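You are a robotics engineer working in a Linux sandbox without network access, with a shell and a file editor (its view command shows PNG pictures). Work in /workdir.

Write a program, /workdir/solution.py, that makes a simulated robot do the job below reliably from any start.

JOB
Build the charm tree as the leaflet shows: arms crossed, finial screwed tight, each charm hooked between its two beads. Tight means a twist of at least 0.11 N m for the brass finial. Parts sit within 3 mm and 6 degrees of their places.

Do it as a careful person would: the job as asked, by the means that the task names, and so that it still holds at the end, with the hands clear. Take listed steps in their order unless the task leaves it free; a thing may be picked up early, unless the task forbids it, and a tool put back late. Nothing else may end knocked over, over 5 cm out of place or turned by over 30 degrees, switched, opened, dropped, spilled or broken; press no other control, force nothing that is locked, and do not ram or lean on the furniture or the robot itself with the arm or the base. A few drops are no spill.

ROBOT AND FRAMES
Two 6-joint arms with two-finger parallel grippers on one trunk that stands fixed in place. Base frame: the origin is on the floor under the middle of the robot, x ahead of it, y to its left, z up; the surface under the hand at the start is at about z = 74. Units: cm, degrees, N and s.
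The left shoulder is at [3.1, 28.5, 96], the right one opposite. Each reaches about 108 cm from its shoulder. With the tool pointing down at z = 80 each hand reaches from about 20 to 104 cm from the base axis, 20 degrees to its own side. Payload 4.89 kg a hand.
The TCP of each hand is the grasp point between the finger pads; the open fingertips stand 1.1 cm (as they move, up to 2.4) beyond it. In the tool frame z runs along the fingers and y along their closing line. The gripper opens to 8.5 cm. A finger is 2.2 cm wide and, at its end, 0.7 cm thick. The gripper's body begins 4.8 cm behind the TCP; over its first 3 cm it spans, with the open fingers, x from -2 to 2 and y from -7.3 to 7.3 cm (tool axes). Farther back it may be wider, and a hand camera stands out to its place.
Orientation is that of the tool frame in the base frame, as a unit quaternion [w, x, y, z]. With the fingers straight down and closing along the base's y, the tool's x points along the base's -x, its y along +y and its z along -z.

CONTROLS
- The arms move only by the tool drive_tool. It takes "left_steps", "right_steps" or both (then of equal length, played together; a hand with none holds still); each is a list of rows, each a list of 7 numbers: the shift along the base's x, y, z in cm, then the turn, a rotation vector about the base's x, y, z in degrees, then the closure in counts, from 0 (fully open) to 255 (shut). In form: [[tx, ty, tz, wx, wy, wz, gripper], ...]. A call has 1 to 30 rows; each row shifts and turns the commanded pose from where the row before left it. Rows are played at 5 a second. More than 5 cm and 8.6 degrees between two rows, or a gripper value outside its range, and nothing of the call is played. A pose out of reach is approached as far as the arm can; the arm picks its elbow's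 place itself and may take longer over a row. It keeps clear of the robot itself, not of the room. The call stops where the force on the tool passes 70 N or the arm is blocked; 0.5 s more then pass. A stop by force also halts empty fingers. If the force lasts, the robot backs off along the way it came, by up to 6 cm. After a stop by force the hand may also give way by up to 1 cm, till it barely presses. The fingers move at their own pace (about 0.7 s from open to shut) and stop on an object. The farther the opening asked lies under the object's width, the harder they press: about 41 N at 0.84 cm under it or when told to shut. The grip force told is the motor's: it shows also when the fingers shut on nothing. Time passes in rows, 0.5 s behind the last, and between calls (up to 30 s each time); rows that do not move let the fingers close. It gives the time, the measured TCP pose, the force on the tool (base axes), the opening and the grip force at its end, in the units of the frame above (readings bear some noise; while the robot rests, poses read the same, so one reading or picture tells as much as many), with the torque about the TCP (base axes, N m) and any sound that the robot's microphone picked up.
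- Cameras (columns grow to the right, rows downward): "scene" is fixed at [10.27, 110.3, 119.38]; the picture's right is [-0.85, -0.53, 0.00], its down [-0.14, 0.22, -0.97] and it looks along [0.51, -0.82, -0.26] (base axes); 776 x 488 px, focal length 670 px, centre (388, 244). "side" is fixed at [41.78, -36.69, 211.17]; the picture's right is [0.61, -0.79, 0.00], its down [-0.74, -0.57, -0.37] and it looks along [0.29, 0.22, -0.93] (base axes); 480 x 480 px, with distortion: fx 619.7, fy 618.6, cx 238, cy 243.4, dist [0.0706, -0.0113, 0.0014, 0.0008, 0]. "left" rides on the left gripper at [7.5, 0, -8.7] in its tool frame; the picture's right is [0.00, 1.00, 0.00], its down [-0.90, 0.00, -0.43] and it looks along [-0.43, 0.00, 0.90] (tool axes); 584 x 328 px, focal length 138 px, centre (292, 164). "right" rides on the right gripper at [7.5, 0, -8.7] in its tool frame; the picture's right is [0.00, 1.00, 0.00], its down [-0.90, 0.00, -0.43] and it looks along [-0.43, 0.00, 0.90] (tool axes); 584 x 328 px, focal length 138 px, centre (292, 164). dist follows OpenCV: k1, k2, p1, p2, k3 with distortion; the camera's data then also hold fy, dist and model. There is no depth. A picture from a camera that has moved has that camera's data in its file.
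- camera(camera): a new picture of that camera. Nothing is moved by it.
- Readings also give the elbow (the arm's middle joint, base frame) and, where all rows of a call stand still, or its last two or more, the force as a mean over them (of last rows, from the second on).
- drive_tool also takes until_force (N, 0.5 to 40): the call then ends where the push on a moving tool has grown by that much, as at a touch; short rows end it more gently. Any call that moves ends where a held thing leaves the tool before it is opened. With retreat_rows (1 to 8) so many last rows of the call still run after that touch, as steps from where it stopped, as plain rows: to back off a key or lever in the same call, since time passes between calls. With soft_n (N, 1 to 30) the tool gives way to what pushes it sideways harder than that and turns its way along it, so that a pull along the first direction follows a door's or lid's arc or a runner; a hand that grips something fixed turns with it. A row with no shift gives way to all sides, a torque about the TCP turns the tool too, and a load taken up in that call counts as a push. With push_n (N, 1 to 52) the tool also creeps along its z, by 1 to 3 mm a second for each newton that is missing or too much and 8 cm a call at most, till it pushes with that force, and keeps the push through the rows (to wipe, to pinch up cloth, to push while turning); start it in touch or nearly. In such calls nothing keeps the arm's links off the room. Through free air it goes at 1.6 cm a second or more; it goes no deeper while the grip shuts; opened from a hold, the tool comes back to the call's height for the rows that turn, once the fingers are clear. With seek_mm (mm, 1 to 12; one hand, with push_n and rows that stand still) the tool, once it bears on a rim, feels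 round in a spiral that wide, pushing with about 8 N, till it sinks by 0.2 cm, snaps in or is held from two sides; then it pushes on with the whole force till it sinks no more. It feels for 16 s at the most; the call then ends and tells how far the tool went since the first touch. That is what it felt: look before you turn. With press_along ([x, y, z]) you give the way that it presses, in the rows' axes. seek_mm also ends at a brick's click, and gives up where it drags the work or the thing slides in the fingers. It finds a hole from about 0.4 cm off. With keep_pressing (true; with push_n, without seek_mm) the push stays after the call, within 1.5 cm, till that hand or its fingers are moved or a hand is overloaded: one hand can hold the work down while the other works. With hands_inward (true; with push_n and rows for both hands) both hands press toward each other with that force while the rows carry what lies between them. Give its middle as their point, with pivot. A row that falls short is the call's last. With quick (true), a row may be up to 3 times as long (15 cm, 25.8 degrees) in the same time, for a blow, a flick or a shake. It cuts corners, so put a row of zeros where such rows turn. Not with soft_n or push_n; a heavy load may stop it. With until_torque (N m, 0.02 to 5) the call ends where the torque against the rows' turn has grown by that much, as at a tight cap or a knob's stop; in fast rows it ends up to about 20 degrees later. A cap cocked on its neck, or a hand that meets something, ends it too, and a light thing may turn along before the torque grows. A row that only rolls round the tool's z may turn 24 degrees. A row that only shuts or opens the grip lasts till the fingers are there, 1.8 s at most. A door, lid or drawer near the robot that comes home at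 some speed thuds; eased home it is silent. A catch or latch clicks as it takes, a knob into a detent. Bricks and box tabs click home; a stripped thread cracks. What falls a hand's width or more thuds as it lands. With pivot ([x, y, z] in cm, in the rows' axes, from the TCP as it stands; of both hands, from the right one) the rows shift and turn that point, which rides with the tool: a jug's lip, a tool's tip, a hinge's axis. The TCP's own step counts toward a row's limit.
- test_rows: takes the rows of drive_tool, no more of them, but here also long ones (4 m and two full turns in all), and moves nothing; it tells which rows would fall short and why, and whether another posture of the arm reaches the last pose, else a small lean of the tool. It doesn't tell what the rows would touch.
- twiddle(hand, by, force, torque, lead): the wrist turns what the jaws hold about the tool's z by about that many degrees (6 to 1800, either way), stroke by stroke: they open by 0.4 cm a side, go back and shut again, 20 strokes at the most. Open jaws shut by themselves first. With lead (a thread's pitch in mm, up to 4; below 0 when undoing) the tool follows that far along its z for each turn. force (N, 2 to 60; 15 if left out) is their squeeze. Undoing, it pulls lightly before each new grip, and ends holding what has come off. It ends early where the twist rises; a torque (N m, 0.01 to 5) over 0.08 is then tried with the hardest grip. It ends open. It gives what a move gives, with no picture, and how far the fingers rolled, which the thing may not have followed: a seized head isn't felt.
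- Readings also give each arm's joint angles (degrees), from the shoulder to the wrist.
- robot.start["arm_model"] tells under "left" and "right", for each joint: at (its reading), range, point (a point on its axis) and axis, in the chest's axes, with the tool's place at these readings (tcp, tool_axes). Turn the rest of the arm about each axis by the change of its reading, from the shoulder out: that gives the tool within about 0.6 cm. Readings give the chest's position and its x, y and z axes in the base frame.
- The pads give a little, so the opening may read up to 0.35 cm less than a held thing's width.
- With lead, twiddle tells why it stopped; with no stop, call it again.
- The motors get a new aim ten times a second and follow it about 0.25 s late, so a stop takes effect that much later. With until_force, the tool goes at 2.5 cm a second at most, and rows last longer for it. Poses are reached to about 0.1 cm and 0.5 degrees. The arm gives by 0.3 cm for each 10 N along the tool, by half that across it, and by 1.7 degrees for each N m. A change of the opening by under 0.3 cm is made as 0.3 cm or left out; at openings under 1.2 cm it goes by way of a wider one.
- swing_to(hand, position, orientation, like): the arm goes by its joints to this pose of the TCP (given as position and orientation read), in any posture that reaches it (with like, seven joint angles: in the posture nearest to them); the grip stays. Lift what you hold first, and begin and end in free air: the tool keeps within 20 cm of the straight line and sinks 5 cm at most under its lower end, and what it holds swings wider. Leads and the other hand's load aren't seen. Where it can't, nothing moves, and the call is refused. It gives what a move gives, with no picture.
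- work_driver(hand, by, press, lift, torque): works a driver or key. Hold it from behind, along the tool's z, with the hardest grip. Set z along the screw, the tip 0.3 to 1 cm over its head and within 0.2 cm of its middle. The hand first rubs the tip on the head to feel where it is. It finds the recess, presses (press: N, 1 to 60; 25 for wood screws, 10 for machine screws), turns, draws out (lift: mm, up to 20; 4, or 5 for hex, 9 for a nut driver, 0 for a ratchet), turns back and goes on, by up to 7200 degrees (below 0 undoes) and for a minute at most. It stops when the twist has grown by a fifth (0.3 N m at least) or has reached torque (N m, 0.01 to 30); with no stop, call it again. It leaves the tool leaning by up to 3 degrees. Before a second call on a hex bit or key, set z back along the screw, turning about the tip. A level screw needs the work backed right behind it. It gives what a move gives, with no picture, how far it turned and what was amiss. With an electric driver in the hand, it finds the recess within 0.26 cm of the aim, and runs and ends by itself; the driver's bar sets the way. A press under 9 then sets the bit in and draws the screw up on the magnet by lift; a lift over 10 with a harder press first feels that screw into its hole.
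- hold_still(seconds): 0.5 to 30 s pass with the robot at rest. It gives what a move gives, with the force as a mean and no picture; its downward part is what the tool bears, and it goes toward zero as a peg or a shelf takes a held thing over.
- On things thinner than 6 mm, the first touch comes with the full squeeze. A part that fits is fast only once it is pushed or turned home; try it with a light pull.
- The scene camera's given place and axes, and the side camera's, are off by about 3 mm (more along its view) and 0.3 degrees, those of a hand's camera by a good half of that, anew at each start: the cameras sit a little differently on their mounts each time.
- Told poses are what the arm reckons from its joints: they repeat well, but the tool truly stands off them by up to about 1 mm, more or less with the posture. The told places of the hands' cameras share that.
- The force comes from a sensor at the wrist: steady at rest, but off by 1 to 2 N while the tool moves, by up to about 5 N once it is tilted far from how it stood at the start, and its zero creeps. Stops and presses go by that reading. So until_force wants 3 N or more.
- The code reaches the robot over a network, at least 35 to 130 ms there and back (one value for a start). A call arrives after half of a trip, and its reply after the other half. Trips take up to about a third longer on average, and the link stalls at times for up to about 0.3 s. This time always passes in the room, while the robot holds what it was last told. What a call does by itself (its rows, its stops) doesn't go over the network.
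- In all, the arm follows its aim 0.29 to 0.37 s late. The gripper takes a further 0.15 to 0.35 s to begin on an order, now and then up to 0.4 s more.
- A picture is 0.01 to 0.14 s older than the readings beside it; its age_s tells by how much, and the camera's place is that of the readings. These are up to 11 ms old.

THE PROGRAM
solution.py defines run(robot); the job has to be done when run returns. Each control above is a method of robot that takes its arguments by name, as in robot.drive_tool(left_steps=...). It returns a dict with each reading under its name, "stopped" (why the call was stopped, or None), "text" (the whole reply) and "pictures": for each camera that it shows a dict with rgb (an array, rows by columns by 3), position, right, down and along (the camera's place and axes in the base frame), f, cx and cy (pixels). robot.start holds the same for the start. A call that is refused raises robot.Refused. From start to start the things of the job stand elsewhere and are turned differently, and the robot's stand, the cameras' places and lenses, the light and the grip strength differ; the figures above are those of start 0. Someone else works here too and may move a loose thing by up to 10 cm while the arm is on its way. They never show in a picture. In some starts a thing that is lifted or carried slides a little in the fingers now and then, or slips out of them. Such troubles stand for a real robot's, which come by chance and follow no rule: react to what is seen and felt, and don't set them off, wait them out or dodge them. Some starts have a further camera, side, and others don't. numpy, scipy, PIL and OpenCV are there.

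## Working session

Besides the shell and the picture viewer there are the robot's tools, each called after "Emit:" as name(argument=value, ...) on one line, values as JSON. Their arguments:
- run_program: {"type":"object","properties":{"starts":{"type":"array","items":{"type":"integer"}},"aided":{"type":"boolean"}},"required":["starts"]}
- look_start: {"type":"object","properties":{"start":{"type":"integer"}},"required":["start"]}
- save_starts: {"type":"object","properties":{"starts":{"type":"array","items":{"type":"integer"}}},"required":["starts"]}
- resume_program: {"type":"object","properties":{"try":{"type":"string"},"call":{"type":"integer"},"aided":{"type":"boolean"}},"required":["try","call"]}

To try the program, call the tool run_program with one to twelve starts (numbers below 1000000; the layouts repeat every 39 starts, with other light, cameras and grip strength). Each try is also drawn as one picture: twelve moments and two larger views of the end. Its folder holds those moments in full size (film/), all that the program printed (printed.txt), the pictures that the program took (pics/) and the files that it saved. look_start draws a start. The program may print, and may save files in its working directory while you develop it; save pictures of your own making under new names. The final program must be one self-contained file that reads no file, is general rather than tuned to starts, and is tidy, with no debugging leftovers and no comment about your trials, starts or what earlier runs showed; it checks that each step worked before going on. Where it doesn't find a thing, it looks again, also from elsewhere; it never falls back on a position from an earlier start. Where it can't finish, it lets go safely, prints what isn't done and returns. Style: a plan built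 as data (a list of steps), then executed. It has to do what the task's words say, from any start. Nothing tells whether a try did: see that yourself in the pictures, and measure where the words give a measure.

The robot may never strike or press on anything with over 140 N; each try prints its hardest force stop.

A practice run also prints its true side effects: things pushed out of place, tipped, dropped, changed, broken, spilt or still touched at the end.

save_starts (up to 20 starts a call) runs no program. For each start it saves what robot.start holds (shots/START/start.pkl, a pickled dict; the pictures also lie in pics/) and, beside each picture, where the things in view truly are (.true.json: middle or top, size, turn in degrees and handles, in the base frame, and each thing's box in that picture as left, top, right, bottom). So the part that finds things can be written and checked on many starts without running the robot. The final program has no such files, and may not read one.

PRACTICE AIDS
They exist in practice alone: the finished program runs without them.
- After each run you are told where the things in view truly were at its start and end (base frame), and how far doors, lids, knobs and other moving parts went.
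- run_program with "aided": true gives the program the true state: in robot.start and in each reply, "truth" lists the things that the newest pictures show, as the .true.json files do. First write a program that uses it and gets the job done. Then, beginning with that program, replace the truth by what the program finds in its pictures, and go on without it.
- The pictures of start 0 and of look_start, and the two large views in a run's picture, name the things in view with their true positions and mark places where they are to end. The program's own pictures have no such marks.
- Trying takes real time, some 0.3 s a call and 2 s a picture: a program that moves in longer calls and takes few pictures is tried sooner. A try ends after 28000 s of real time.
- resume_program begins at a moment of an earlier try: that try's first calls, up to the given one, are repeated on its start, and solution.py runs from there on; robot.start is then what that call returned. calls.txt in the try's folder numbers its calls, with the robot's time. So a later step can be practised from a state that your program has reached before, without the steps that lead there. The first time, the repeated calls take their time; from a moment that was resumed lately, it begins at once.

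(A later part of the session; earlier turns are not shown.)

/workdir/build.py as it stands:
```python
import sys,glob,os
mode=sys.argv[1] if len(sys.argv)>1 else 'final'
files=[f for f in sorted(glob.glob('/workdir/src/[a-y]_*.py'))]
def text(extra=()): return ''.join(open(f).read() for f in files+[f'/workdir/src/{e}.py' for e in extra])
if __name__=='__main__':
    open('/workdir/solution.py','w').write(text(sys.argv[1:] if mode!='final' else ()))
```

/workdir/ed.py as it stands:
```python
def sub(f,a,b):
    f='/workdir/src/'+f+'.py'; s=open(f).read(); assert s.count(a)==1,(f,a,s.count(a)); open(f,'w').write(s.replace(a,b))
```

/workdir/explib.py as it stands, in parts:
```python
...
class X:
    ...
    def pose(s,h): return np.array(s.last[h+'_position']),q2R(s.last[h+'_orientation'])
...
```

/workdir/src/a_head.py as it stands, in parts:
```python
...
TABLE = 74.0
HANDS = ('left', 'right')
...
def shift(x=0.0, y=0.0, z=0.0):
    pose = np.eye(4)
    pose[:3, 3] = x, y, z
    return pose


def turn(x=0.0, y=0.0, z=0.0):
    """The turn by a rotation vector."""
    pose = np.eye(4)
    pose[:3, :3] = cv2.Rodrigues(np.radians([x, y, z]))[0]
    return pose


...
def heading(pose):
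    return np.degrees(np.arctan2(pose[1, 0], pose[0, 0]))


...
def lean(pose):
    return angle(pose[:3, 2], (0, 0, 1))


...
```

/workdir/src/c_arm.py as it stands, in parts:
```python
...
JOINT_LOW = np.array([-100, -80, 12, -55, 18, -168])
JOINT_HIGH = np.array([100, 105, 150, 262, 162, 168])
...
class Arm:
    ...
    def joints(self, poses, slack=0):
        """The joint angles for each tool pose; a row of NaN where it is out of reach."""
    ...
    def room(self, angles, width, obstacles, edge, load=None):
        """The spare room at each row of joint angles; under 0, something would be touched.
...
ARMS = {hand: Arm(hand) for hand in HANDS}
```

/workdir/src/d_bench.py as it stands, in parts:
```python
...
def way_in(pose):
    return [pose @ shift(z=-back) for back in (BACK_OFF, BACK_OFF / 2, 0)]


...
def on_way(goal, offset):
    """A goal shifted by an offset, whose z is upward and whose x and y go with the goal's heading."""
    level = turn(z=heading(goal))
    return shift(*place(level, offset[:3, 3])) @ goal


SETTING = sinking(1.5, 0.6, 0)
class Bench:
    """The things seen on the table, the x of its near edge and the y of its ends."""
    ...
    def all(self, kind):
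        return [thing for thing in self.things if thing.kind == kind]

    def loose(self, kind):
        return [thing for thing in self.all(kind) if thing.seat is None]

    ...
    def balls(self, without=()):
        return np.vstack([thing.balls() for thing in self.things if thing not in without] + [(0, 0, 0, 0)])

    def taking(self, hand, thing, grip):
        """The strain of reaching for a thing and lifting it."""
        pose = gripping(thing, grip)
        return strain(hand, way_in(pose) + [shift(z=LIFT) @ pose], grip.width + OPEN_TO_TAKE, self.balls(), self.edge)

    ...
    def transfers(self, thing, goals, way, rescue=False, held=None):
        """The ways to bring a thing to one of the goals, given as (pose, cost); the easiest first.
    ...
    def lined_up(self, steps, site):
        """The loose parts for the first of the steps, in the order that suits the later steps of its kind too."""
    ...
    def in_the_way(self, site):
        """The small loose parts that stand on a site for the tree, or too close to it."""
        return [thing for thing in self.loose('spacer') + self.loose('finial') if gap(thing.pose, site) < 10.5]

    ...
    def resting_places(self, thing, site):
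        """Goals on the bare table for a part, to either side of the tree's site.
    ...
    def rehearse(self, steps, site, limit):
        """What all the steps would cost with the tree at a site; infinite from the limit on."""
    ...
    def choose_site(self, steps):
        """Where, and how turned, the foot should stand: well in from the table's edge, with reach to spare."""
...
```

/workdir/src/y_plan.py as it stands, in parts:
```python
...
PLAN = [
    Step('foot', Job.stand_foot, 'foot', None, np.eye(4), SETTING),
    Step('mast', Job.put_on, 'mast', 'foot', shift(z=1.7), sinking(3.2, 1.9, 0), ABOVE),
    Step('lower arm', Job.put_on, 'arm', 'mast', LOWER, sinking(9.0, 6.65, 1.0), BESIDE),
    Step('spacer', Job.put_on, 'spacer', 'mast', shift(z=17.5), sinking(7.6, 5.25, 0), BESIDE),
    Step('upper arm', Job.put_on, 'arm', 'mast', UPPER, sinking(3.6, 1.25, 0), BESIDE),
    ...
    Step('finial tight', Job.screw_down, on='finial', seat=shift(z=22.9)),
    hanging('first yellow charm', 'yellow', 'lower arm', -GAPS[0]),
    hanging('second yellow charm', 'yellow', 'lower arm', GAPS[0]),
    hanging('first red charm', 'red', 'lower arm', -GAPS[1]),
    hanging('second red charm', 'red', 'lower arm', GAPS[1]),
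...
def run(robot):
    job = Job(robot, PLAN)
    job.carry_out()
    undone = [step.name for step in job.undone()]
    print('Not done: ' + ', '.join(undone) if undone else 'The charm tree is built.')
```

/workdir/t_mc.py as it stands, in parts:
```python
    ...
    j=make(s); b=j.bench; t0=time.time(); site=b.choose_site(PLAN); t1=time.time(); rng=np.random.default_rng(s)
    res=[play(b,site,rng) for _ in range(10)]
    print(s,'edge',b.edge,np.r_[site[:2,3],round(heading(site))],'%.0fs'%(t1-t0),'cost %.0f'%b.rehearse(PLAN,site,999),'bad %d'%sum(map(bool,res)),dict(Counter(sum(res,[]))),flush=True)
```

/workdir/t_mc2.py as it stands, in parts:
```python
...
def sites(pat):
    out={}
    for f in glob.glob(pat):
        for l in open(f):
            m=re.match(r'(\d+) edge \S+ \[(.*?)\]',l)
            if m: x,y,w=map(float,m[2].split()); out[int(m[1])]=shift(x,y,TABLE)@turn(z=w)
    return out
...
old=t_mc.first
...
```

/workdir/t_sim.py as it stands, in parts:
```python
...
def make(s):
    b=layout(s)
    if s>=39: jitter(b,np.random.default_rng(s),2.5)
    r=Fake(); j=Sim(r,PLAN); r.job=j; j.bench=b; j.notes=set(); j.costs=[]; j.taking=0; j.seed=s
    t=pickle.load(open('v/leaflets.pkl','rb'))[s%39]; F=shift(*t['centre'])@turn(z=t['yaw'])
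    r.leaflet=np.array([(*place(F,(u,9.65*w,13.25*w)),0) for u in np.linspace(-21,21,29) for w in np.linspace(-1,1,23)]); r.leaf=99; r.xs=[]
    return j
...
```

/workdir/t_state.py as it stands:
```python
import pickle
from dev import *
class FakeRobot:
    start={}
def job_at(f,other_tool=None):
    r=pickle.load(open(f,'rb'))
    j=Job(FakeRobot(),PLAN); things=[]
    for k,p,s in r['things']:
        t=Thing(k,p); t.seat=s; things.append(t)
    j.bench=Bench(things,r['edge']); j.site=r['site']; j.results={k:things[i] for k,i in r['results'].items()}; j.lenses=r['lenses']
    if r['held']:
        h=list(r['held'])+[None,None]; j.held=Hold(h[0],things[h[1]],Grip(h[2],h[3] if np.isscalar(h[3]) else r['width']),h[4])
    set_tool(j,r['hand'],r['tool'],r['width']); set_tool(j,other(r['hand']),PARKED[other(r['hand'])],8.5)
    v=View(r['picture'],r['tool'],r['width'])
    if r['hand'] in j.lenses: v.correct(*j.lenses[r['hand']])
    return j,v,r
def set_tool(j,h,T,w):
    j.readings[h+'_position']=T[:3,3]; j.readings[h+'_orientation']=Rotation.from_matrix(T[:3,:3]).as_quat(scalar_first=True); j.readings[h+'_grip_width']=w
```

```bash
cd /workdir && cat > t_marg2.py <<'EOF'
from t_mc2 import *
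def trial(s,site,name):
    j=make(s); b=j.bench; print('==',s,name)
    for step in PLAN:
        if not step.kind:
            if step.seat is not None: b.all('finial')[0].pose=site@step.seat
            continue
        if step.name!=name:
            t=b.lined_up(PLAN[[p.name for p in PLAN].index(step.name):],site)[0]; t.pose,t.seat=site@step.seat,step.seat; continue
        goal=site@step.seat; thing=b.loose(step.kind)[0]
        for hand in HANDS:
            for k,grip in enumerate(thing.model.grips):
                take=[round(float(b.taking(hand,t,grip)),1) for t in b.loose(step.kind)]
                if min(take)==np.inf: continue
                course=[on_way(goal,o) for o in step.way]; poses=[p@grip.pose for p in course]; poses=poses[:-1]+way_in(poses[-1])
                a=ARMS[hand].joints(poses,25)
                if np.isnan(a).any(): print(hand,k,'unreach',take); continue
                others=b.balls([thing])
                r1=ARMS[hand].room(a[:4],grip.width,others,b.edge); r2=ARMS[hand].room(a[4:],grip.width+1.2,np.vstack([others,thing.balls(course[-1])]),b.edge)
                m=np.minimum(a-JOINT_LOW,JOINT_HIGH-a).min(0)
                print(hand,k,'tilt %d'%(k%13*5-30),'room',np.round(r1,2).tolist(),np.round(r2,2).tolist(),'margin',m.round(0),'take',take)
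        break
S=sites('v/mc_C*.txt')
trial(21,S[21],'first yellow charm'); trial(13,S[13],'first red charm'); trial(27,S[27],'first yellow charm');trial(27,S[27],'second yellow charm')
EOF
OMP_NUM_THREADS=1 python3 t_marg2.py
```

```text
== 21 first yellow charm
left 1 tilt -25 room [-1.04, -1.04, -1.33, -1.75] [-0.1, -1.12, -2.08] margin [ 78.  55.  32. 137.  44. 101.] take [inf, 0.0]
left 3 tilt -15 room [-0.55, -0.52, -0.78, -1.18] [-0.1, -1.02, -1.83] margin [ 79.  58.  36. 141.  48.  99.] take [1.5, 0.0]
left 5 tilt -5 room [-0.07, -0.05, -0.15, -0.51] [0.08, -0.49, -1.36] margin [ 81.  60.  40. 145.  53.  97.] take [0.8, 0.4]
left 7 tilt 5 room [0.45, 0.46, 0.31, 0.05] [0.52, 0.25, -0.73] margin [ 83.  62.  43. 148.  58.  95.] take [0.0, inf]
left 9 tilt 15 room [0.97, 0.47, 0.32, 0.3] [1.1, 1.01, -0.6] margin [ 85.  63.  46. 151.  62.  93.] take [0.6, inf]
left 16 tilt -15 room [0.97, 0.47, 0.32, 0.33] [1.1, 1.01, 0.01] margin [ 85.  63.  46. 151.  62.  63.] take [0.6, inf]
left 18 tilt -5 room [0.45, 0.46, 0.31, 0.15] [0.52, 0.25, -0.73] margin [ 83.  62.  43. 148.  58.  60.] take [0.0, inf]
left 20 tilt 5 room [-0.07, -0.05, -0.15, -0.51] [0.08, -0.49, -1.36] margin [ 81.  60.  40. 145.  53.  58.] take [0.8, 0.4]
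left 22 tilt 15 room [-0.55, -0.52, -0.78, -1.18] [-0.1, -1.02, -1.83] margin [ 79.  58.  36. 141.  48.  55.] take [1.5, 0.0]
left 24 tilt 25 room [-1.04, -1.04, -1.33, -1.75] [-0.1, -1.12, -2.08] margin [ 78.  55.  32. 137.  44.  53.] take [inf, 0.0]
right 4 unreach [inf, 0.6]
right 6 unreach [inf, 0.0]
right 8 unreach [inf, 0.0]
right 10 unreach [0.2, 0.0]
right 12 unreach [0.0, 0.0]
right 14 tilt -25 room [1.47, 0.47, 0.31, 0.33] [1.74, 1.66, 0.03] margin [ 70.  36.  -7. 132.  68. 107.] take [0.0, 0.0]
right 16 tilt -15 room [0.97, 0.47, 0.32, 0.33] [1.1, 1.01, 0.01] margin [ 71.  44.  12. 144.  63. 106.] take [0.0, 0.0]
right 18 tilt -5 room [0.45, 0.46, 0.31, 0.15] [0.52, 0.25, -0.73] margin [ 72.  47.  22. 151.  58. 104.] take [0.0, 0.0]
right 20 tilt 5 room [-0.07, -0.05, -0.15, -0.51] [0.08, -0.49, -1.36] margin [ 74.  49.  29. 151.  54. 103.] take [0.4, 0.0]
right 22 tilt 15 room [-0.55, -0.52, -0.78, -1.18] [-0.1, -1.02, -1.83] margin [ 75.  51.  35. 146.  49. 102.] take [1.3, 0.0]
right 24 tilt 25 room [-1.04, -1.04, -1.33, -1.75] [-0.1, -1.12, -2.08] margin [ 76.  52.  39. 141.  44. 101.] take [inf, 0.0]
== 13 first red charm
left 1 tilt -25 room [1.25, 0.41, 0.18, -0.09] [1.69, -0.59, -0.74] margin [ 75.  41.   2. 105.  61. 148.] take [0.8, inf]
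left 3 tilt -15 room [1.88, 0.52, 0.38, 0.37] [2.38, 0.52, 0.24] margin [ 76.  51.  19. 118.  62. 146.] take [0.9, inf]
left 22 tilt 15 room [0.57, -1.66, -1.95, -1.95] [1.76, -1.0, -1.95] margin [ 76.  51.  19. 118.  62.   7.] take [0.9, inf]
left 24 tilt 25 room [0.2, -1.95, -1.95, -1.95] [1.46, -1.27, -1.95] margin [ 75.  41.   2. 105.  61.   6.] take [0.8, inf]
right 0 tilt -30 room [1.93, 0.51, 0.36, 0.38] [3.64, 1.79, 0.6] margin [ 60.  58.  45. 148.  42.  70.] take [0.5, inf]
right 2 tilt -20 room [1.92, 0.48, 0.32, 0.35] [4.48, 1.8, 0.6] margin [ 61.  58.  44. 149.  47.  68.] take [0.0, inf]
right 4 tilt -10 room [1.91, 0.46, 0.3, 0.34] [4.49, 1.81, 0.6] margin [ 63.  59.  43. 150.  52.  67.] take [0.0, inf]
right 6 tilt 0 room [1.91, 0.45, 0.3, 0.33] [4.49, 1.81, 0.6] margin [ 65.  59.  43. 151.  57.  66.] take [0.0, inf]
right 8 tilt 10 room [1.91, 0.46, 0.31, 0.33] [4.48, 1.8, 0.6] margin [ 67.  59.  42. 153.  62.  64.] take [0.0, inf]
right 10 tilt 20 room [1.91, 0.47, 0.31, 0.33] [4.46, 1.73, 0.6] margin [ 69.  59.  41. 153.  67.  63.] take [0.0, inf]
right 12 tilt 30 room [1.91, 0.45, 0.3, 0.33] [4.37, 1.65, 0.33] margin [ 71.  59.  40. 151.  72.  61.] take [0.0, inf]
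right 14 tilt -25 room [1.91, 0.45, 0.3, -0.07] [4.43, 1.47, -0.76] margin [ 73.  59.  38. 149.  67.  60.] take [0.0, 0.9]
right 16 tilt -15 room [1.59, -0.08, -0.53, -1.0] [3.65, 0.65, -1.72] margin [ 74.  58.  37. 146.  63.  58.] take [0.0, 0.0]
right 18 tilt -5 room [1.08, -0.84, -1.0, -1.21] [2.94, -0.06, -1.95] margin [ 76.  57.  35. 143.  58.  56.] take [0.0, 0.0]
right 20 tilt 5 room [0.73, -1.0, -1.4, -1.91] [2.31, -0.69, -1.95] margin [ 77.  57.  34. 140.  54.  53.] take [0.0, 0.0]
right 22 tilt 15 room [0.57, -1.66, -1.95, -1.95] [1.76, -1.0, -1.95] margin [ 78.  55.  32. 137.  49.  51.] take [0.0, 0.0]
right 24 tilt 25 room [0.2, -1.95, -1.95, -1.95] [1.46, -1.27, -1.95] margin [ 80.  54.  29. 133.  45.  48.] take [0.0, 0.0]
== 27 first yellow charm
left 1 tilt -25 room [-1.04, -1.04, -1.33, -1.75] [-0.1, -1.12, -2.08] margin [ 84.  56.  44. 141.  43.  60.] take [inf, 0.0]
left 3 tilt -15 room [-0.55, -0.52, -0.78, -1.18] [-0.1, -1.02, -1.83] margin [ 83.  55.  41. 145.  48.  59.] take [inf, 0.0]
left 5 tilt -5 room [-0.07, -0.05, -0.15, -0.51] [0.08, -0.49, -1.36] margin [ 82.  54.  37. 148.  53.  59.] take [inf, 0.0]
left 7 tilt 5 room [0.45, 0.46, 0.31, 0.05] [0.52, 0.25, -0.73] margin [ 80.  53.  33. 152.  58.  57.] take [inf, 0.0]
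left 9 tilt 15 room [0.97, 0.47, 0.32, 0.3] [1.1, 1.01, -0.6] margin [ 79.  51.  28. 153.  63.  56.] take [inf, 0.2]
left 16 tilt -15 room [0.97, 0.47, 0.32, 0.33] [1.1, 1.01, 0.01] margin [ 79.  51.  28. 153.  63.  99.] take [inf, 0.2]
left 18 tilt -5 room [0.45, 0.46, 0.31, 0.15] [0.52, 0.25, -0.73] margin [ 80.  53.  33. 152.  58.  97.] take [inf, 0.0]
left 20 tilt 5 room [-0.07, -0.05, -0.15, -0.51] [0.08, -0.49, -1.36] margin [ 82.  54.  37. 148.  53.  96.] take [inf, 0.0]
left 22 tilt 15 room [-0.55, -0.52, -0.78, -1.18] [-0.1, -1.02, -1.83] margin [ 83.  55.  41. 145.  48.  95.] take [inf, 0.0]
left 24 tilt 25 room [-1.04, -1.04, -1.33, -1.75] [-0.1, -1.12, -2.08] margin [ 84.  56.  44. 141.  43.  93.] take [inf, 0.0]
right 0 tilt -30 room [1.93, 0.51, 0.35, 0.35] [3.69, 1.48, 0.6] margin [ 91.  61.  52. 142.  42.  67.] take [inf, 0.0]
right 2 tilt -20 room [1.94, 0.54, 0.39, 0.36] [3.92, 1.57, 0.6] margin [ 89.  61.  50. 144.  47.  66.] take [inf, 0.0]
right 4 tilt -10 room [1.93, 0.51, 0.37, 0.36] [4.1, 1.64, 0.6] margin [ 88.  60.  47. 147.  52.  65.] take [inf, 0.0]
right 6 tilt 0 room [1.92, 0.48, 0.33, 0.35] [4.27, 1.72, 0.6] margin [ 86.  59.  44. 149.  57.  63.] take [0.7, 0.0]
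right 8 tilt 10 room [1.91, 0.46, 0.31, 0.34] [3.94, 1.77, 0.57] margin [ 84.  58.  41. 152.  62.  62.] take [1.2, 0.0]
right 10 tilt 20 room [1.91, 0.45, 0.3, 0.33] [3.18, 1.73, -0.1] margin [ 83.  56.  38. 155.  67.  61.] take [inf, 0.0]
right 12 tilt 30 room [1.91, 0.45, 0.3, 0.33] [2.43, 1.65, -0.34] margin [ 81.  54.  34. 152.  72.  59.] take [inf, 0.0]
right 14 tilt -25 room [1.47, 0.47, 0.31, 0.33] [1.74, 1.66, 0.03] margin [ 79.  52.  30. 148.  67.  57.] take [inf, 0.0]
right 16 tilt -15 room [0.97, 0.47, 0.32, 0.33] [1.1, 1.01, 0.01] margin [ 77.  50.  25. 143.  63.  55.] take [inf, 0.0]
right 18 tilt -5 room [0.45, 0.46, 0.31, 0.15] [0.52, 0.25, -0.73] margin [ 76.  47.  20. 139.  58.  53.] take [inf, 0.0]
right 20 tilt 5 room [-0.07, -0.05, -0.15, -0.51] [0.08, -0.49, -1.36] margin [ 74.  44.  14. 133.  54.  51.] take [inf, 0.0]
right 22 tilt 15 room [-0.55, -0.52, -0.78, -1.18] [-0.1, -1.02, -1.83] margin [ 73.  40.   6. 126.  49.  48.] take [inf, 0.0]
right 24 unreach [inf, 0.0]
== 27 second yellow charm
left 1 tilt -25 room [1.93, 0.51, 0.35, 0.35] [3.69, 1.48, 0.6] margin [ 93.  63.  54. 143.  42.  70.] take [0.0]
left 3 tilt -15 room [1.94, 0.54, 0.39, 0.36] [3.92, 1.57, 0.6] margin [ 91.  62.  52. 144.  47.  69.] take [0.0]
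left 5 tilt -5 room [1.93, 0.51, 0.37, 0.36] [4.1, 1.64, 0.6] margin [ 90.  62.  50. 146.  52.  67.] take [0.0]
left 7 tilt 5 room [1.92, 0.48, 0.33, 0.35] [4.27, 1.72, 0.6] margin [ 88.  61.  47. 149.  57.  66.] take [0.0]
left 9 tilt 15 room [1.91, 0.46, 0.31, 0.34] [3.94, 1.77, 0.57] margin [ 87.  60.  44. 151.  62.  64.] take [0.2]
left 16 tilt -15 room [1.91, 0.46, 0.31, 0.34] [3.94, 1.77, 0.6] margin [ 87.  60.  44. 151.  62.  91.] take [0.2]
left 18 tilt -5 room [1.92, 0.48, 0.33, 0.35] [4.27, 1.72, 0.6] margin [ 88.  61.  47. 149.  57.  89.] take [0.0]
left 20 tilt 5 room [1.93, 0.51, 0.37, 0.36] [4.1, 1.64, 0.6] margin [ 90.  62.  50. 146.  52.  87.] take [0.0]
left 22 tilt 15 room [1.94, 0.54, 0.39, 0.36] [3.92, 1.57, 0.6] margin [ 91.  62.  52. 144.  47.  85.] take [0.0]
left 24 tilt 25 room [1.93, 0.51, 0.35, 0.35] [3.69, 1.48, 0.6] margin [ 93.  63.  54. 143.  42.  83.] take [0.0]
right 0 tilt -30 room [-1.04, -1.04, -1.33, -1.75] [-0.1, -1.12, -2.08] margin [ 82.  54.  40. 141.  43.  58.] take [0.0]
right 2 tilt -20 room [-0.55, -0.52, -0.78, -1.18] [-0.1, -1.02, -1.83] margin [ 81.  53.  36. 145.  48.  57.] take [0.0]
right 4 tilt -10 room [-0.07, -0.05, -0.15, -0.51] [0.08, -0.49, -1.36] margin [ 80.  52.  32. 149.  53.  56.] take [0.0]
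right 6 tilt 0 room [0.45, 0.46, 0.31, 0.05] [0.52, 0.25, -0.73] margin [ 78.  50.  27. 153.  58.  55.] take [0.0]
right 8 tilt 10 room [0.97, 0.47, 0.32, 0.3] [1.1, 1.01, -0.6] margin [ 77.  47.  22. 150.  63.  54.] take [0.0]
right 10 tilt 20 room [1.47, 0.47, 0.31, 0.33] [1.74, 1.66, -0.6] margin [ 75.  44.  15. 145.  67.  53.] take [0.0]
right 12 tilt 30 room [1.91, 0.45, 0.3, 0.33] [2.43, 1.65, -0.19] margin [ 74.  40.   6. 138.  72.  52.] take [0.0]
right 14 unreach [0.0]
right 16 unreach [0.0]
right 18 unreach [0.0]
right 20 unreach [0.0]
right 22 unreach [0.0]
right 24 unreach [0.0]
```

```bash
cd /workdir && sort -n v/mc_C0.txt v/mc_C1.txt | grep -E "^(0|8|10|34|36|38) "; pkill -f t_mc.py; cat > t_hist.py <<'EOF'
# which grips does the planner choose at the cached sites?
from t_mc2 import *
S=sites(sys.argv[1]); H={}
for s in sorted(S):
    b=make(s).bench; site=S[s]
    for t in b.in_the_way(site):
        tr=next(b.transfers(t,b.resting_places(t,site),SETTING),None)
        if tr: t.pose=tr.goal
    for k,step in enumerate(PLAN):
        if not step.kind:
            if step.seat is not None: b.all('finial')[0].pose=site@step.seat
            continue
        tr=old(b,step,site)
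        if not tr: H.setdefault(step.name,[]).append('none'); t=b.loose(step.kind)[0]; t.pose,t.seat=site@step.seat,step.seat; continue
        tilt=round(180-lean(tr.grip.pose))*(1 if tr.grip.pose[2,0]<=0 else -1)
        H.setdefault(step.name if 'charm' not in step.name else 'charm',[]).append((tilt,tr.grip.askew) if tr.grip.askew else tilt)
        tr.thing.pose,tr.thing.seat=tr.goal,step.seat
for n,v in H.items(): print(n,sorted(Counter(v).items(),key=str))
EOF
export OMP_NUM_THREADS=1; python3 t_hist.py "v/mc_C*.txt"
python3 - <<'EOF'
from ed import sub
sub('d_bench',"""    return 1.5 * max(0, 1 - spare) + np.maximum(0, 1 - margin / 18).sum()""","""    return 1.5 * max(0, 1 - spare) + 12 * max(0, 0.25 - spare) + 3 * (np.maximum(0, 1 - margin / JOINT_EASE) ** 2).sum()""")
sub('c_arm',"JOINT_TRAVEL =","JOINT_EASE = np.array([18, 18, 28, 18, 18, 18])\nJOINT_TRAVEL =")
EOF
python3 t_hist.py "v/mc_C*.txt"
```

```text
0 edge 59.0 [ 72.7   3.  -45. ] 65s cost 22 bad 0 {}
34 edge 59.0 [ 75.7   9.  -90. ] 112s cost 22 bad 0 {}
36 edge 59.0 [ 75.7  -1.5 -45. ] 102s cost 21 bad 0 {}
38 edge 59.0 [ 75.7   0.  -45. ] 65s cost 24 bad 0 {}
foot [(0, 36), (35, 1)]
mast [((62, -10), 1), (50, 34), (60, 2)]
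lower arm [(0, 36), (20, 1)]
spacer [(-20, 5), (-35, 1), (-50, 1), (0, 25), (20, 4), (35, 1)]
upper arm [(0, 37)]
finial [(-20, 2), (-35, 1), (0, 22), (20, 10), (35, 2)]
charm [(-10, 31), (-15, 2), (-20, 3), (-5, 2), (0, 125), (10, 25), (15, 18), (20, 9), (25, 3), (5, 78)]
foot [(-20, 1), (0, 34), (20, 1), (35, 1)]
mast [((62, -17), 1), (50, 34), (60, 2)]
lower arm [(0, 36), (20, 1)]
spacer [(-20, 3), (-35, 2), (-50, 1), (0, 24), (20, 5), (35, 2)]
upper arm [(0, 37)]
finial [(-20, 1), (-35, 3), (0, 21), (20, 9), (35, 3)]
charm [(-10, 32), (-15, 1), (-20, 5), (-5, 3), (0, 110), (10, 34), (15, 16), (20, 17), (25, 6), (30, 1), (5, 71)]
```

```bash
cd /workdir && cat > t_tmp.py <<'EOF'
from t_sim import *
import cProfile,pstats
j=make(3); b=j.bench
T=Counter(); N=Counter()
ol=Bench.leaving; ot=Bench.taking
def lv(s,hand,thing,*a):
    t=time.time(); r=ol(s,hand,thing,*a); T[thing.kind]+=time.time()-t; N[thing.kind]+=1; return r
Bench.leaving=lv
t=time.time(); b.choose_site(PLAN); print(time.time()-t,T,N)
Bench.leaving=ol
cProfile.run('b.rehearse(PLAN,shift(75.7,0,TABLE)@turn(z=-45),150)','v/prof')
pstats.Stats('v/prof').sort_stats('cumtime').print_stats(14)
EOF
OMP_NUM_THREADS=1 python3 t_tmp.py | tail -28 | cut -c1-260
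```

```text
67.93300437927246 Counter({'finial': 24.1211678981781, 'spacer': 9.08501935005188, 'yellow charm': 3.0469417572021484, 'red charm': 2.3372726440429688, 'green charm': 2.2705864906311035, 'foot': 1.9689598083496094, 'arm': 1.6691029071807861, 'blue charm': 1.33
Fri Dec 25 07:59:24 2026    v/prof

         6019184 function calls (6013873 primitive calls) in 4.752 seconds

   Ordered by: cumulative time
   List reduced from 165 to 14 due to restriction <14>

   ncalls  tottime  percall  cumtime  percall filename:lineno(function)
        1    0.000    0.000    4.752    4.752 {built-in method builtins.exec}
        1    0.000    0.000    4.752    4.752 <string>:1(<module>)
        1    0.000    0.000    4.752    4.752 /workdir/src/d_bench.py:190(rehearse)
       68    0.032    0.000    4.749    0.070 /workdir/src/d_bench.py:92(transfers)
       14    0.000    0.000    3.514    0.251 /workdir/src/d_bench.py:194(move)
     1124    0.017    0.000    3.180    0.003 /workdir/src/d_bench.py:79(leaving)
     2765    0.045    0.000    3.072    0.001 /workdir/src/d_bench.py:17(strain)
     2697    0.423    0.000    2.310    0.001 /workdir/src/c_arm.py:100(room)
     6048    0.332    0.000    1.360    0.000 /workdir/src/c_arm.py:41(joints)
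19674/14363    0.006    0.000    1.327    0.000 {built-in method builtins.min}
       14    0.000    0.000    1.236    0.088 /workdir/src/d_bench.py:121(lined_up)
       10    0.000    0.000    1.236    0.124 /workdir/src/d_bench.py:130(<lambda>)
       11    0.000    0.000    1.236    0.112 {built-in method builtins.sum}
       20    0.000    0.000    1.236    0.062 /workdir/src/d_bench.py:123(effort)
```

```bash
cd /workdir && export OMP_NUM_THREADS=1 OPENBLAS_NUM_THREADS=1
sed -i 's/for _ in range(10)\]/for _ in range(12)]/' t_mc.py
python3 t_mc.py "[21,13,27,9,23,35,37]+[s for s in range(1,39,2) if s not in (21,13,27,9,23,35,37)]+[38]" > v/mc_D0.txt 2>&1 &
python3 t_mc.py "[24,26,6,28]+[s for s in range(0,38,2) if s not in (24,26,6,28)]" > v/mc_D1.txt 2>&1 &
wait; sort -n v/mc_D0.txt v/mc_D1.txt
```

```text
Still running in the background as job /tmp/bash_jobs.1000/bbf4aaf72086 (pid 11492).
```

```bash
cd /workdir; sort -n v/mc_D0.txt v/mc_D1.txt
```

```text
0 edge 59.0 [ 72.7   3.  -45. ] 64s cost 22 bad 0 {}
1 edge 64.0 [ 73.2  -7.5 -45. ] 52s cost 24 bad 0 {}
2 edge 59.0 [ 75.7  -1.5 -45. ] 109s cost 22 bad 0 {}
3 edge 59.0 [ 71.2   0.  -45. ] 77s cost 23 bad 0 {}
4 edge 64.0 [ 73.2  -3.  -45. ] 64s cost 24 bad 0 {}
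5 edge 59.0 [ 69.7   1.5 -90. ] 111s cost 22 bad 0 {}
6 edge 59.0 [71.2 12.   0. ] 85s cost 24 bad 0 {}
7 edge 59.0 [ 71.2   6.  -45. ] 102s cost 22 bad 0 {}
8 edge 59.0 [ 69.7   6.  -45. ] 74s cost 23 bad 0 {}
9 edge 64.0 [ 83.7  13.5 -90. ] 39s cost 29 bad 1 {'flip first red charm': 1}
10 edge 69.0 [ 78.2  -6.  -90. ] 49s cost 26 bad 0 {}
11 edge 59.0 [ 75.7   0.  -45. ] 105s cost 23 bad 0 {}
12 edge 59.0 [ 69.7   4.5 -45. ] 82s cost 22 bad 0 {}
13 edge 64.0 [ 76.2  -4.5 -90. ] 55s cost 28 bad 0 {}
14 edge 64.0 [ 73.2   9.  -45. ] 71s cost 25 bad 0 {}
15 edge 59.0 [ 72.7  -3.  -90. ] 95s cost 22 bad 0 {}
16 edge 59.0 [ 74.2   0.  -45. ] 124s cost 21 bad 0 {}
17 edge 59.0 [ 75.7   0.  -45. ] 90s cost 21 bad 0 {}
18 edge 59.0 [ 68.2   9.  -45. ] 91s cost 25 bad 0 {}
21 edge 64.0 [ 76.2   9.  -90. ] 40s cost 30 bad 5 {'flip first yellow charm': 5}
23 edge 59.0 [ 71.2   6.  -45. ] 86s cost 23 bad 0 {}
24 edge 64.0 [ 76.2   0.  -45. ] 83s cost 29 bad 0 {}
26 edge 59.0 [ 75.7  -6.  -45. ] 88s cost 22 bad 0 {}
27 edge 59.0 [75.7  1.5 90. ] 113s cost 26 bad 1 {'none second yellow charm': 1}
28 edge 64.0 [ 76.2   1.5 -45. ] 91s cost 28 bad 0 {}
35 edge 59.0 [78.7  7.5 90. ] 99s cost 28 bad 0 {}
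37 edge 59.0 [ 71.2   0.  -45. ] 97s cost 22 bad 0 {}
```

```bash
cd /workdir && cat > t_cand.py <<'EOF'
# all candidate sites of a layout with the per-step costs of their rehearsal
from t_mc2 import *
for s in eval(sys.argv[1]):
    b=make(s).bench; rows=[]; o=b.rehearse
    def reh(steps,site,limit):
        r=o(steps,site,70); rows.append((round(r,1),np.r_[site[:2,3],round(heading(site))].round(1).tolist())); return r if r<limit else np.inf
    b.rehearse=reh; site=b.choose_site(PLAN); print(s,'chosen',site[:2,3],heading(site),len(rows))
    for r in sorted(rows)[:14]: print('  ',r)
EOF
sleep 420; sort -n v/mc_D0.txt v/mc_D1.txt | grep -v "bad 0"; wc -l v/mc_D*.txt
```

```text
9 edge 64.0 [ 83.7  13.5 -90. ] 39s cost 29 bad 1 {'flip first red charm': 1}
21 edge 64.0 [ 76.2   9.  -90. ] 40s cost 30 bad 5 {'flip first yellow charm': 5}
27 edge 59.0 [75.7  1.5 90. ] 113s cost 26 bad 1 {'none second yellow charm': 1}
  18 v/mc_D0.txt
  16 v/mc_D1.txt
  34 total
```

```bash
cd /workdir && OMP_NUM_THREADS=1 timeout 570 python3 t_cand.py "[21,27]"; sort -n v/mc_D0.txt v/mc_D1.txt | grep -v "bad 0"; wc -l v/mc_D*.txt
```

```text
21 chosen [76.2  9. ] -90.0 33
   (np.float64(30.3), [76.2, 9.0, -90.0])
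   (np.float64(30.8), [77.2, 9.0, -90.0])
   (np.float64(32.2), [80.7, 10.5, -90.0])
   (np.float64(33.1), [79.2, 6.0, -90.0])
   (np.float64(42.6), [76.2, 9.0, 90.0])
   (np.float64(53.6), [80.2, 6.0, -90.0])
   (np.float64(55.1), [74.7, 4.5, -45.0])
   (np.float64(56.3), [74.7, 4.5, -90.0])
   (np.float64(57.0), [75.7, 4.5, -45.0])
   (np.float64(58.6), [76.2, 9.0, 0.0])
   (np.float64(59.3), [74.7, 4.5, 135.0])
   (np.float64(59.7), [77.7, 1.5, -90.0])
   (np.float64(65.7), [76.2, 9.0, 135.0])
   (np.float64(67.1), [80.7, 10.5, 90.0])
27 chosen [75.7  1.5] 90.0 36
   (np.float64(26.4), [75.7, 1.5, 90.0])
   (np.float64(28.1), [80.2, 3.0, -90.0])
   (np.float64(28.9), [80.2, 3.0, 90.0])
   (np.float64(36.2), [80.2, 3.0, 135.0])
   (np.float64(36.9), [75.7, 1.5, -90.0])
   (np.float64(42.1), [80.2, 3.0, -45.0])
   (np.float64(47.1), [80.2, 3.0, 45.0])
   (np.float64(49.1), [76.7, 1.5, -90.0])
   (np.float64(51.6), [75.7, 1.5, -45.0])
   (np.float64(51.8), [75.7, 1.5, 45.0])
   (np.float64(52.8), [71.2, 0.0, -45.0])
   (np.float64(53.5), [76.7, 1.5, 90.0])
   (np.float64(54.8), [80.2, 3.0, 0.0])
   (np.float64(56.0), [78.7, -1.5, -45.0])
9 edge 64.0 [ 83.7  13.5 -90. ] 39s cost 29 bad 1 {'flip first red charm': 1}
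21 edge 64.0 [ 76.2   9.  -90. ] 40s cost 30 bad 5 {'flip first yellow charm': 5}
27 edge 59.0 [75.7  1.5 90. ] 113s cost 26 bad 1 {'none second yellow charm': 1}
  19 v/mc_D0.txt
  17 v/mc_D1.txt
  36 total
```

```bash
cd /workdir && python3 - <<'EOF'
from ed import sub
sub('d_bench',"""    margin = np.minimum(angles - JOINT_LOW, JOINT_HIGH - angles).min(0)
    return 1.5 * max(0, 1 - spare) + 12 * max(0, 0.25 - spare) + 3 * (np.maximum(0, 1 - margin / JOINT_EASE) ** 2).sum()""","""    margin = np.minimum(angles - JOINT_LOW, JOINT_HIGH - angles).min(0)
    tightness = np.maximum(0, 1 - margin / JOINT_EASE)
    return 1.5 * max(0, 1 - spare) + 12 * max(0, 0.25 - spare) + 3 * tightness @ tightness""")
EOF
python3 build.py && awk 'length>120{print FILENAME": "FNR}' solution.py; python3 -m pyflakes solution.py 2>&1 | head; python3 -c "import solution"; diff keep/final_025.py solution.py; sort -n v/mc_D0.txt v/mc_D1.txt | grep -v "bad 0"; wc -l v/mc_D*.txt
```

```text
python3.13: No module named pyflakes
11c11
< from itertools import islice, product
---
> from itertools import islice, permutations, product
283c283
<     return Model(solids, balls, marks, rests, (0,), grips_to(-0.9, 1.9, (90, 270), [0] + both_ways(10, 20, 30)),
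---
>     return Model(solids, balls, marks, rests, (0,), grips_to(-0.9, 1.9, (90, 270), range(-30, 31, 5)),
353a354
> JOINT_EASE = np.array([18, 18, 28, 18, 18, 18])
432,433c433,434
<         balls = np.stack([np.c_[a + (b - a) * share, np.full(len(z), radius)]
<                           for a, b, radius, count in links for share in np.linspace(0, 1, count)], axis=1)
---
>         balls = np.hstack([np.insert(np.linspace(a, b, count, axis=1), 3, radius, axis=2)
>                            for a, b, radius, count in links])
547a549,550
> HELD_LEEWAY = 0.25
> FLIPPED, NO_WAY = 12.0, 30.0
550c553
< def strain(hand, poses, width, obstacles, edge, load=None):
---
> def strain(hand, poses, width, obstacles, edge, leeway=0.0):
555,556c558,559
<     spare = ARMS[hand].room(angles, width, obstacles, edge, load).min()
<     if spare < 0:
---
>     spare = ARMS[hand].room(angles, width, obstacles, edge).min()
>     if spare < -leeway:
559c562,563
<     return 1.5 * max(0, 1 - spare) + np.maximum(0, 1 - margin / 18).sum()
---
>     tightness = np.maximum(0, 1 - margin / JOINT_EASE)
>     return 1.5 * max(0, 1 - spare) + 12 * max(0, 0.25 - spare) + 3 * tightness @ tightness
612c616
<     def leaving(self, hand, thing, grip, goal, way):
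---
>     def leaving(self, hand, thing, grip, goal, way, leeway):
616c620
<         cost = strain(hand, poses[:-1], grip.width, others, self.edge)
---
>         cost = strain(hand, poses[:-1], grip.width, others, self.edge, leeway)
619c623
<                                     np.vstack([others, thing.balls(course[-1])]), self.edge))
---
>                                     np.vstack([others, thing.balls(course[-1])]), self.edge, leeway))
625,626c629,630
<     def transfers(self, things, goals, way, rescue=False, held=None):
<         """The ways to bring one of the things to one of the goals, given as (pose, cost); the easiest first.
---
>     def transfers(self, thing, goals, way, rescue=False, held=None):
>         """The ways to bring a thing to one of the goals, given as (pose, cost); the easiest first.
628c632,633
<         Each is judged by its joint travel first, and more closely only once it heads the queue.
---
>         Each is judged by its joint travel first, and more closely only once it heads the queue. A part
>         that is held already may use up a little of the margin kept round the gripper.
629a635,636
>         grips = [held.grip] if held else [*thing.model.grips, *(thing.rescues() if rescue else [])]
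>         arrivals = np.array([on_way(goal, way[0]) for goal, _ in goals])
631,640c638,644
<         for hand, thing in product([held.hand] if held else HANDS, things if goals else []):
<             grips = [held.grip] if held else [*thing.model.grips, *(thing.rescues() if rescue else [])]
<             arrivals = np.array([on_way(goal, way[0]) for goal, _ in goals])
<             for grip in grips:
<                 start = ARMS[hand].joints(gripping(thing, grip), 12 if held else 0)
<                 if not np.isnan(start).any():
<                     ends = ARMS[hand].joints(arrivals @ grip.pose)
<                     costs = (norm((ends - start) * JOINT_TRAVEL, axis=1) + 0.15 * abs(ends[:, 5])) / 100 + grip.cost
<                     for k in np.flatnonzero(np.isfinite(costs)):
<                         queue.append((costs[k] + goals[k][1], len(queue), bool(held), hand, thing, grip, goals[k][0]))
---
>         for hand, grip in product([held.hand] if held else HANDS, grips if goals else []):
>             start = ARMS[hand].joints(gripping(thing, grip), 12 if held else 0)
>             if not np.isnan(start).any():
>                 ends = ARMS[hand].joints(arrivals @ grip.pose)
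>                 costs = (norm((ends - start) * JOINT_TRAVEL, axis=1) + 0.15 * abs(ends[:, 5])) / 100 + grip.cost
>                 for k in np.flatnonzero(np.isfinite(costs)):
>                     queue.append((costs[k] + goals[k][1], len(queue), bool(held), hand, thing, grip, goals[k][0]))
644c648
<             key = choice[0], choice[1], id(choice[2])
---
>             key = choice[0], id(choice[2])
650c654
<             cost += self.leaving(*choice, way) if stage else taking[key]
---
>             cost += self.leaving(*choice, way, HELD_LEEWAY if held else 0) if stage else taking[key]
653a658,668
>     def lined_up(self, steps, site):
>         """The loose parts for the first of the steps, in the order that suits the later steps of its kind too."""
>         def effort(thing, step):
>             transfers = self.transfers(thing, goals_for(step, site), step.way)
>             return next((transfer.cost for transfer in transfers), NO_WAY)
> 
>         things, alike = self.loose(steps[0].kind), [step for step in steps if step.kind == steps[0].kind]
>         if len(things) < 2:
>             return things
>         return min(permutations(things), key=lambda order: sum(map(effort, order, alike)))
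> 
701c716
<         for transfer in self.transfers([thing], self.resting_places(thing, site), SETTING, rescue=True):
---
>         for transfer in self.transfers(thing, self.resting_places(thing, site), SETTING, rescue=True):
709c724
<                 good += [(transfer.goal, onward.cost) for onward in islice(bench.transfers([rested], goals, way), 1)]
---
>                 good += [(transfer.goal, onward.cost) for onward in islice(bench.transfers(rested, goals, way), 1)]
715c730,736
<         moves = [([thing], bench.resting_places(thing, site), SETTING, None) for thing in bench.in_the_way(site)]
---
> 
>         def move(thing, goals, way, seat=None):
>             for transfer in bench.transfers(thing, goals, way):
>                 thing.pose, thing.seat = transfer.goal, seat
>                 return transfer.cost
>             return NO_WAY
> 
717,721c738,746
<         total = 2.0 * len(moves) + 30 * (not any(ARMS[hand].reaches(from_above) for hand in HANDS))
<         moves += [(step.kind, goals_for(step, site), step.way, step.seat) for step in steps if step.kind]
<         for things, goals, way, seat in moves:
<             best = next(bench.transfers(things if seat is None else bench.loose(things), goals, way), None)
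<             total += best.cost if best else 30
---
>         total = 0 if any(ARMS[hand].reaches(from_above) for hand in HANDS) else NO_WAY
>         total += sum(2 + move(thing, bench.resting_places(thing, site), SETTING) for thing in bench.in_the_way(site))
>         for k, step in enumerate(steps):
>             if step.kind:
>                 for thing in bench.lined_up(steps[k:], site)[:1]:
>                     total += move(thing, goals_for(step, site), step.way, step.seat)
>             elif step.seat is not None:
>                 for thing in bench.all(step.on):
>                     thing.pose = site @ step.seat
724,725d748
<             if best:
<                 best.thing.pose, best.thing.seat = best.goal, seat
776c799
<         return [(site @ step.seat, 0), (site @ step.seat @ turn(z=180), 4.0)]
---
>         return [(site @ step.seat, 0), (site @ step.seat @ turn(z=180), FLIPPED)]
1562,1565c1585,1588
<     def choose(self, things, goals, way, rescue=False):
<         """The easiest transfer that also has a clear way through the air, or None."""
<         for transfer in islice(self.bench.transfers(things, goals, way, rescue, self.held), 8):
<             _, hand, thing, grip, goal = transfer
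---
>     def choose(self, thing, goals, way, rescue=False):
>         """The easiest transfer of a thing that also has a clear way through the air, or None."""
>         for transfer in islice(self.bench.transfers(thing, goals, way, rescue, self.held), 12):
>             _, hand, _, grip, goal = transfer
1574c1597
<         transfer = self.choose([self.held.thing], goals, way)
---
>         transfer = self.choose(self.held.thing, goals, way)
1629c1652
<         transfer = self.choose([thing], goals, SETTING, rescue=True)
---
>         transfer = self.choose(thing, goals, SETTING, rescue=True)
1635,1636c1658,1659
<     def fetch(self, kind, goals, way):
<         """Take a part so that it can be brought to one of the goals, by way of open ground if need be.
---
>     def fetch(self, step, site):
>         """Take a step's part so that it can be brought to a tree at a site, by way of open ground if need be.
1639a1663
>         kind, goals, way = step.kind, goals_for(step, site), step.way
1641,1644c1665,1669
<             things = [thing for thing in self.bench.loose(kind) if lean(thing.pose) > 10] or self.bench.loose(kind)
<             transfer = self.choose(things, goals, way)
<             if transfer:
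<                 return self.take(transfer)
---
>             fallen = [thing for thing in self.bench.loose(kind) if lean(thing.pose) > 10]
>             things = fallen or self.bench.lined_up(self.undone(), site)
>             for thing in things:
>                 if transfer := self.choose(thing, goals, way):
>                     return self.take(transfer)
1717c1742
<         self.fetch(step.kind, goals_for(step, self.frame(step.on)), step.way)
---
>         self.fetch(step, self.frame(step.on))
1750c1775
<         self.fetch('foot', goals_for(step, self.site), step.way)
---
>         self.fetch(step, self.site)
9 edge 64.0 [ 83.7  13.5 -90. ] 39s cost 29 bad 1 {'flip first red charm': 1}
21 edge 64.0 [ 76.2   9.  -90. ] 40s cost 30 bad 5 {'flip first yellow charm': 5}
27 edge 59.0 [75.7  1.5 90. ] 113s cost 26 bad 1 {'none second yellow charm': 1}
  20 v/mc_D0.txt
  17 v/mc_D1.txt
  37 total
```

```bash
cd /workdir && cp solution.py keep/final_026.py && rm -rf keep/src_026 && cp -r src keep/src_026
```

```text
(no output)
```

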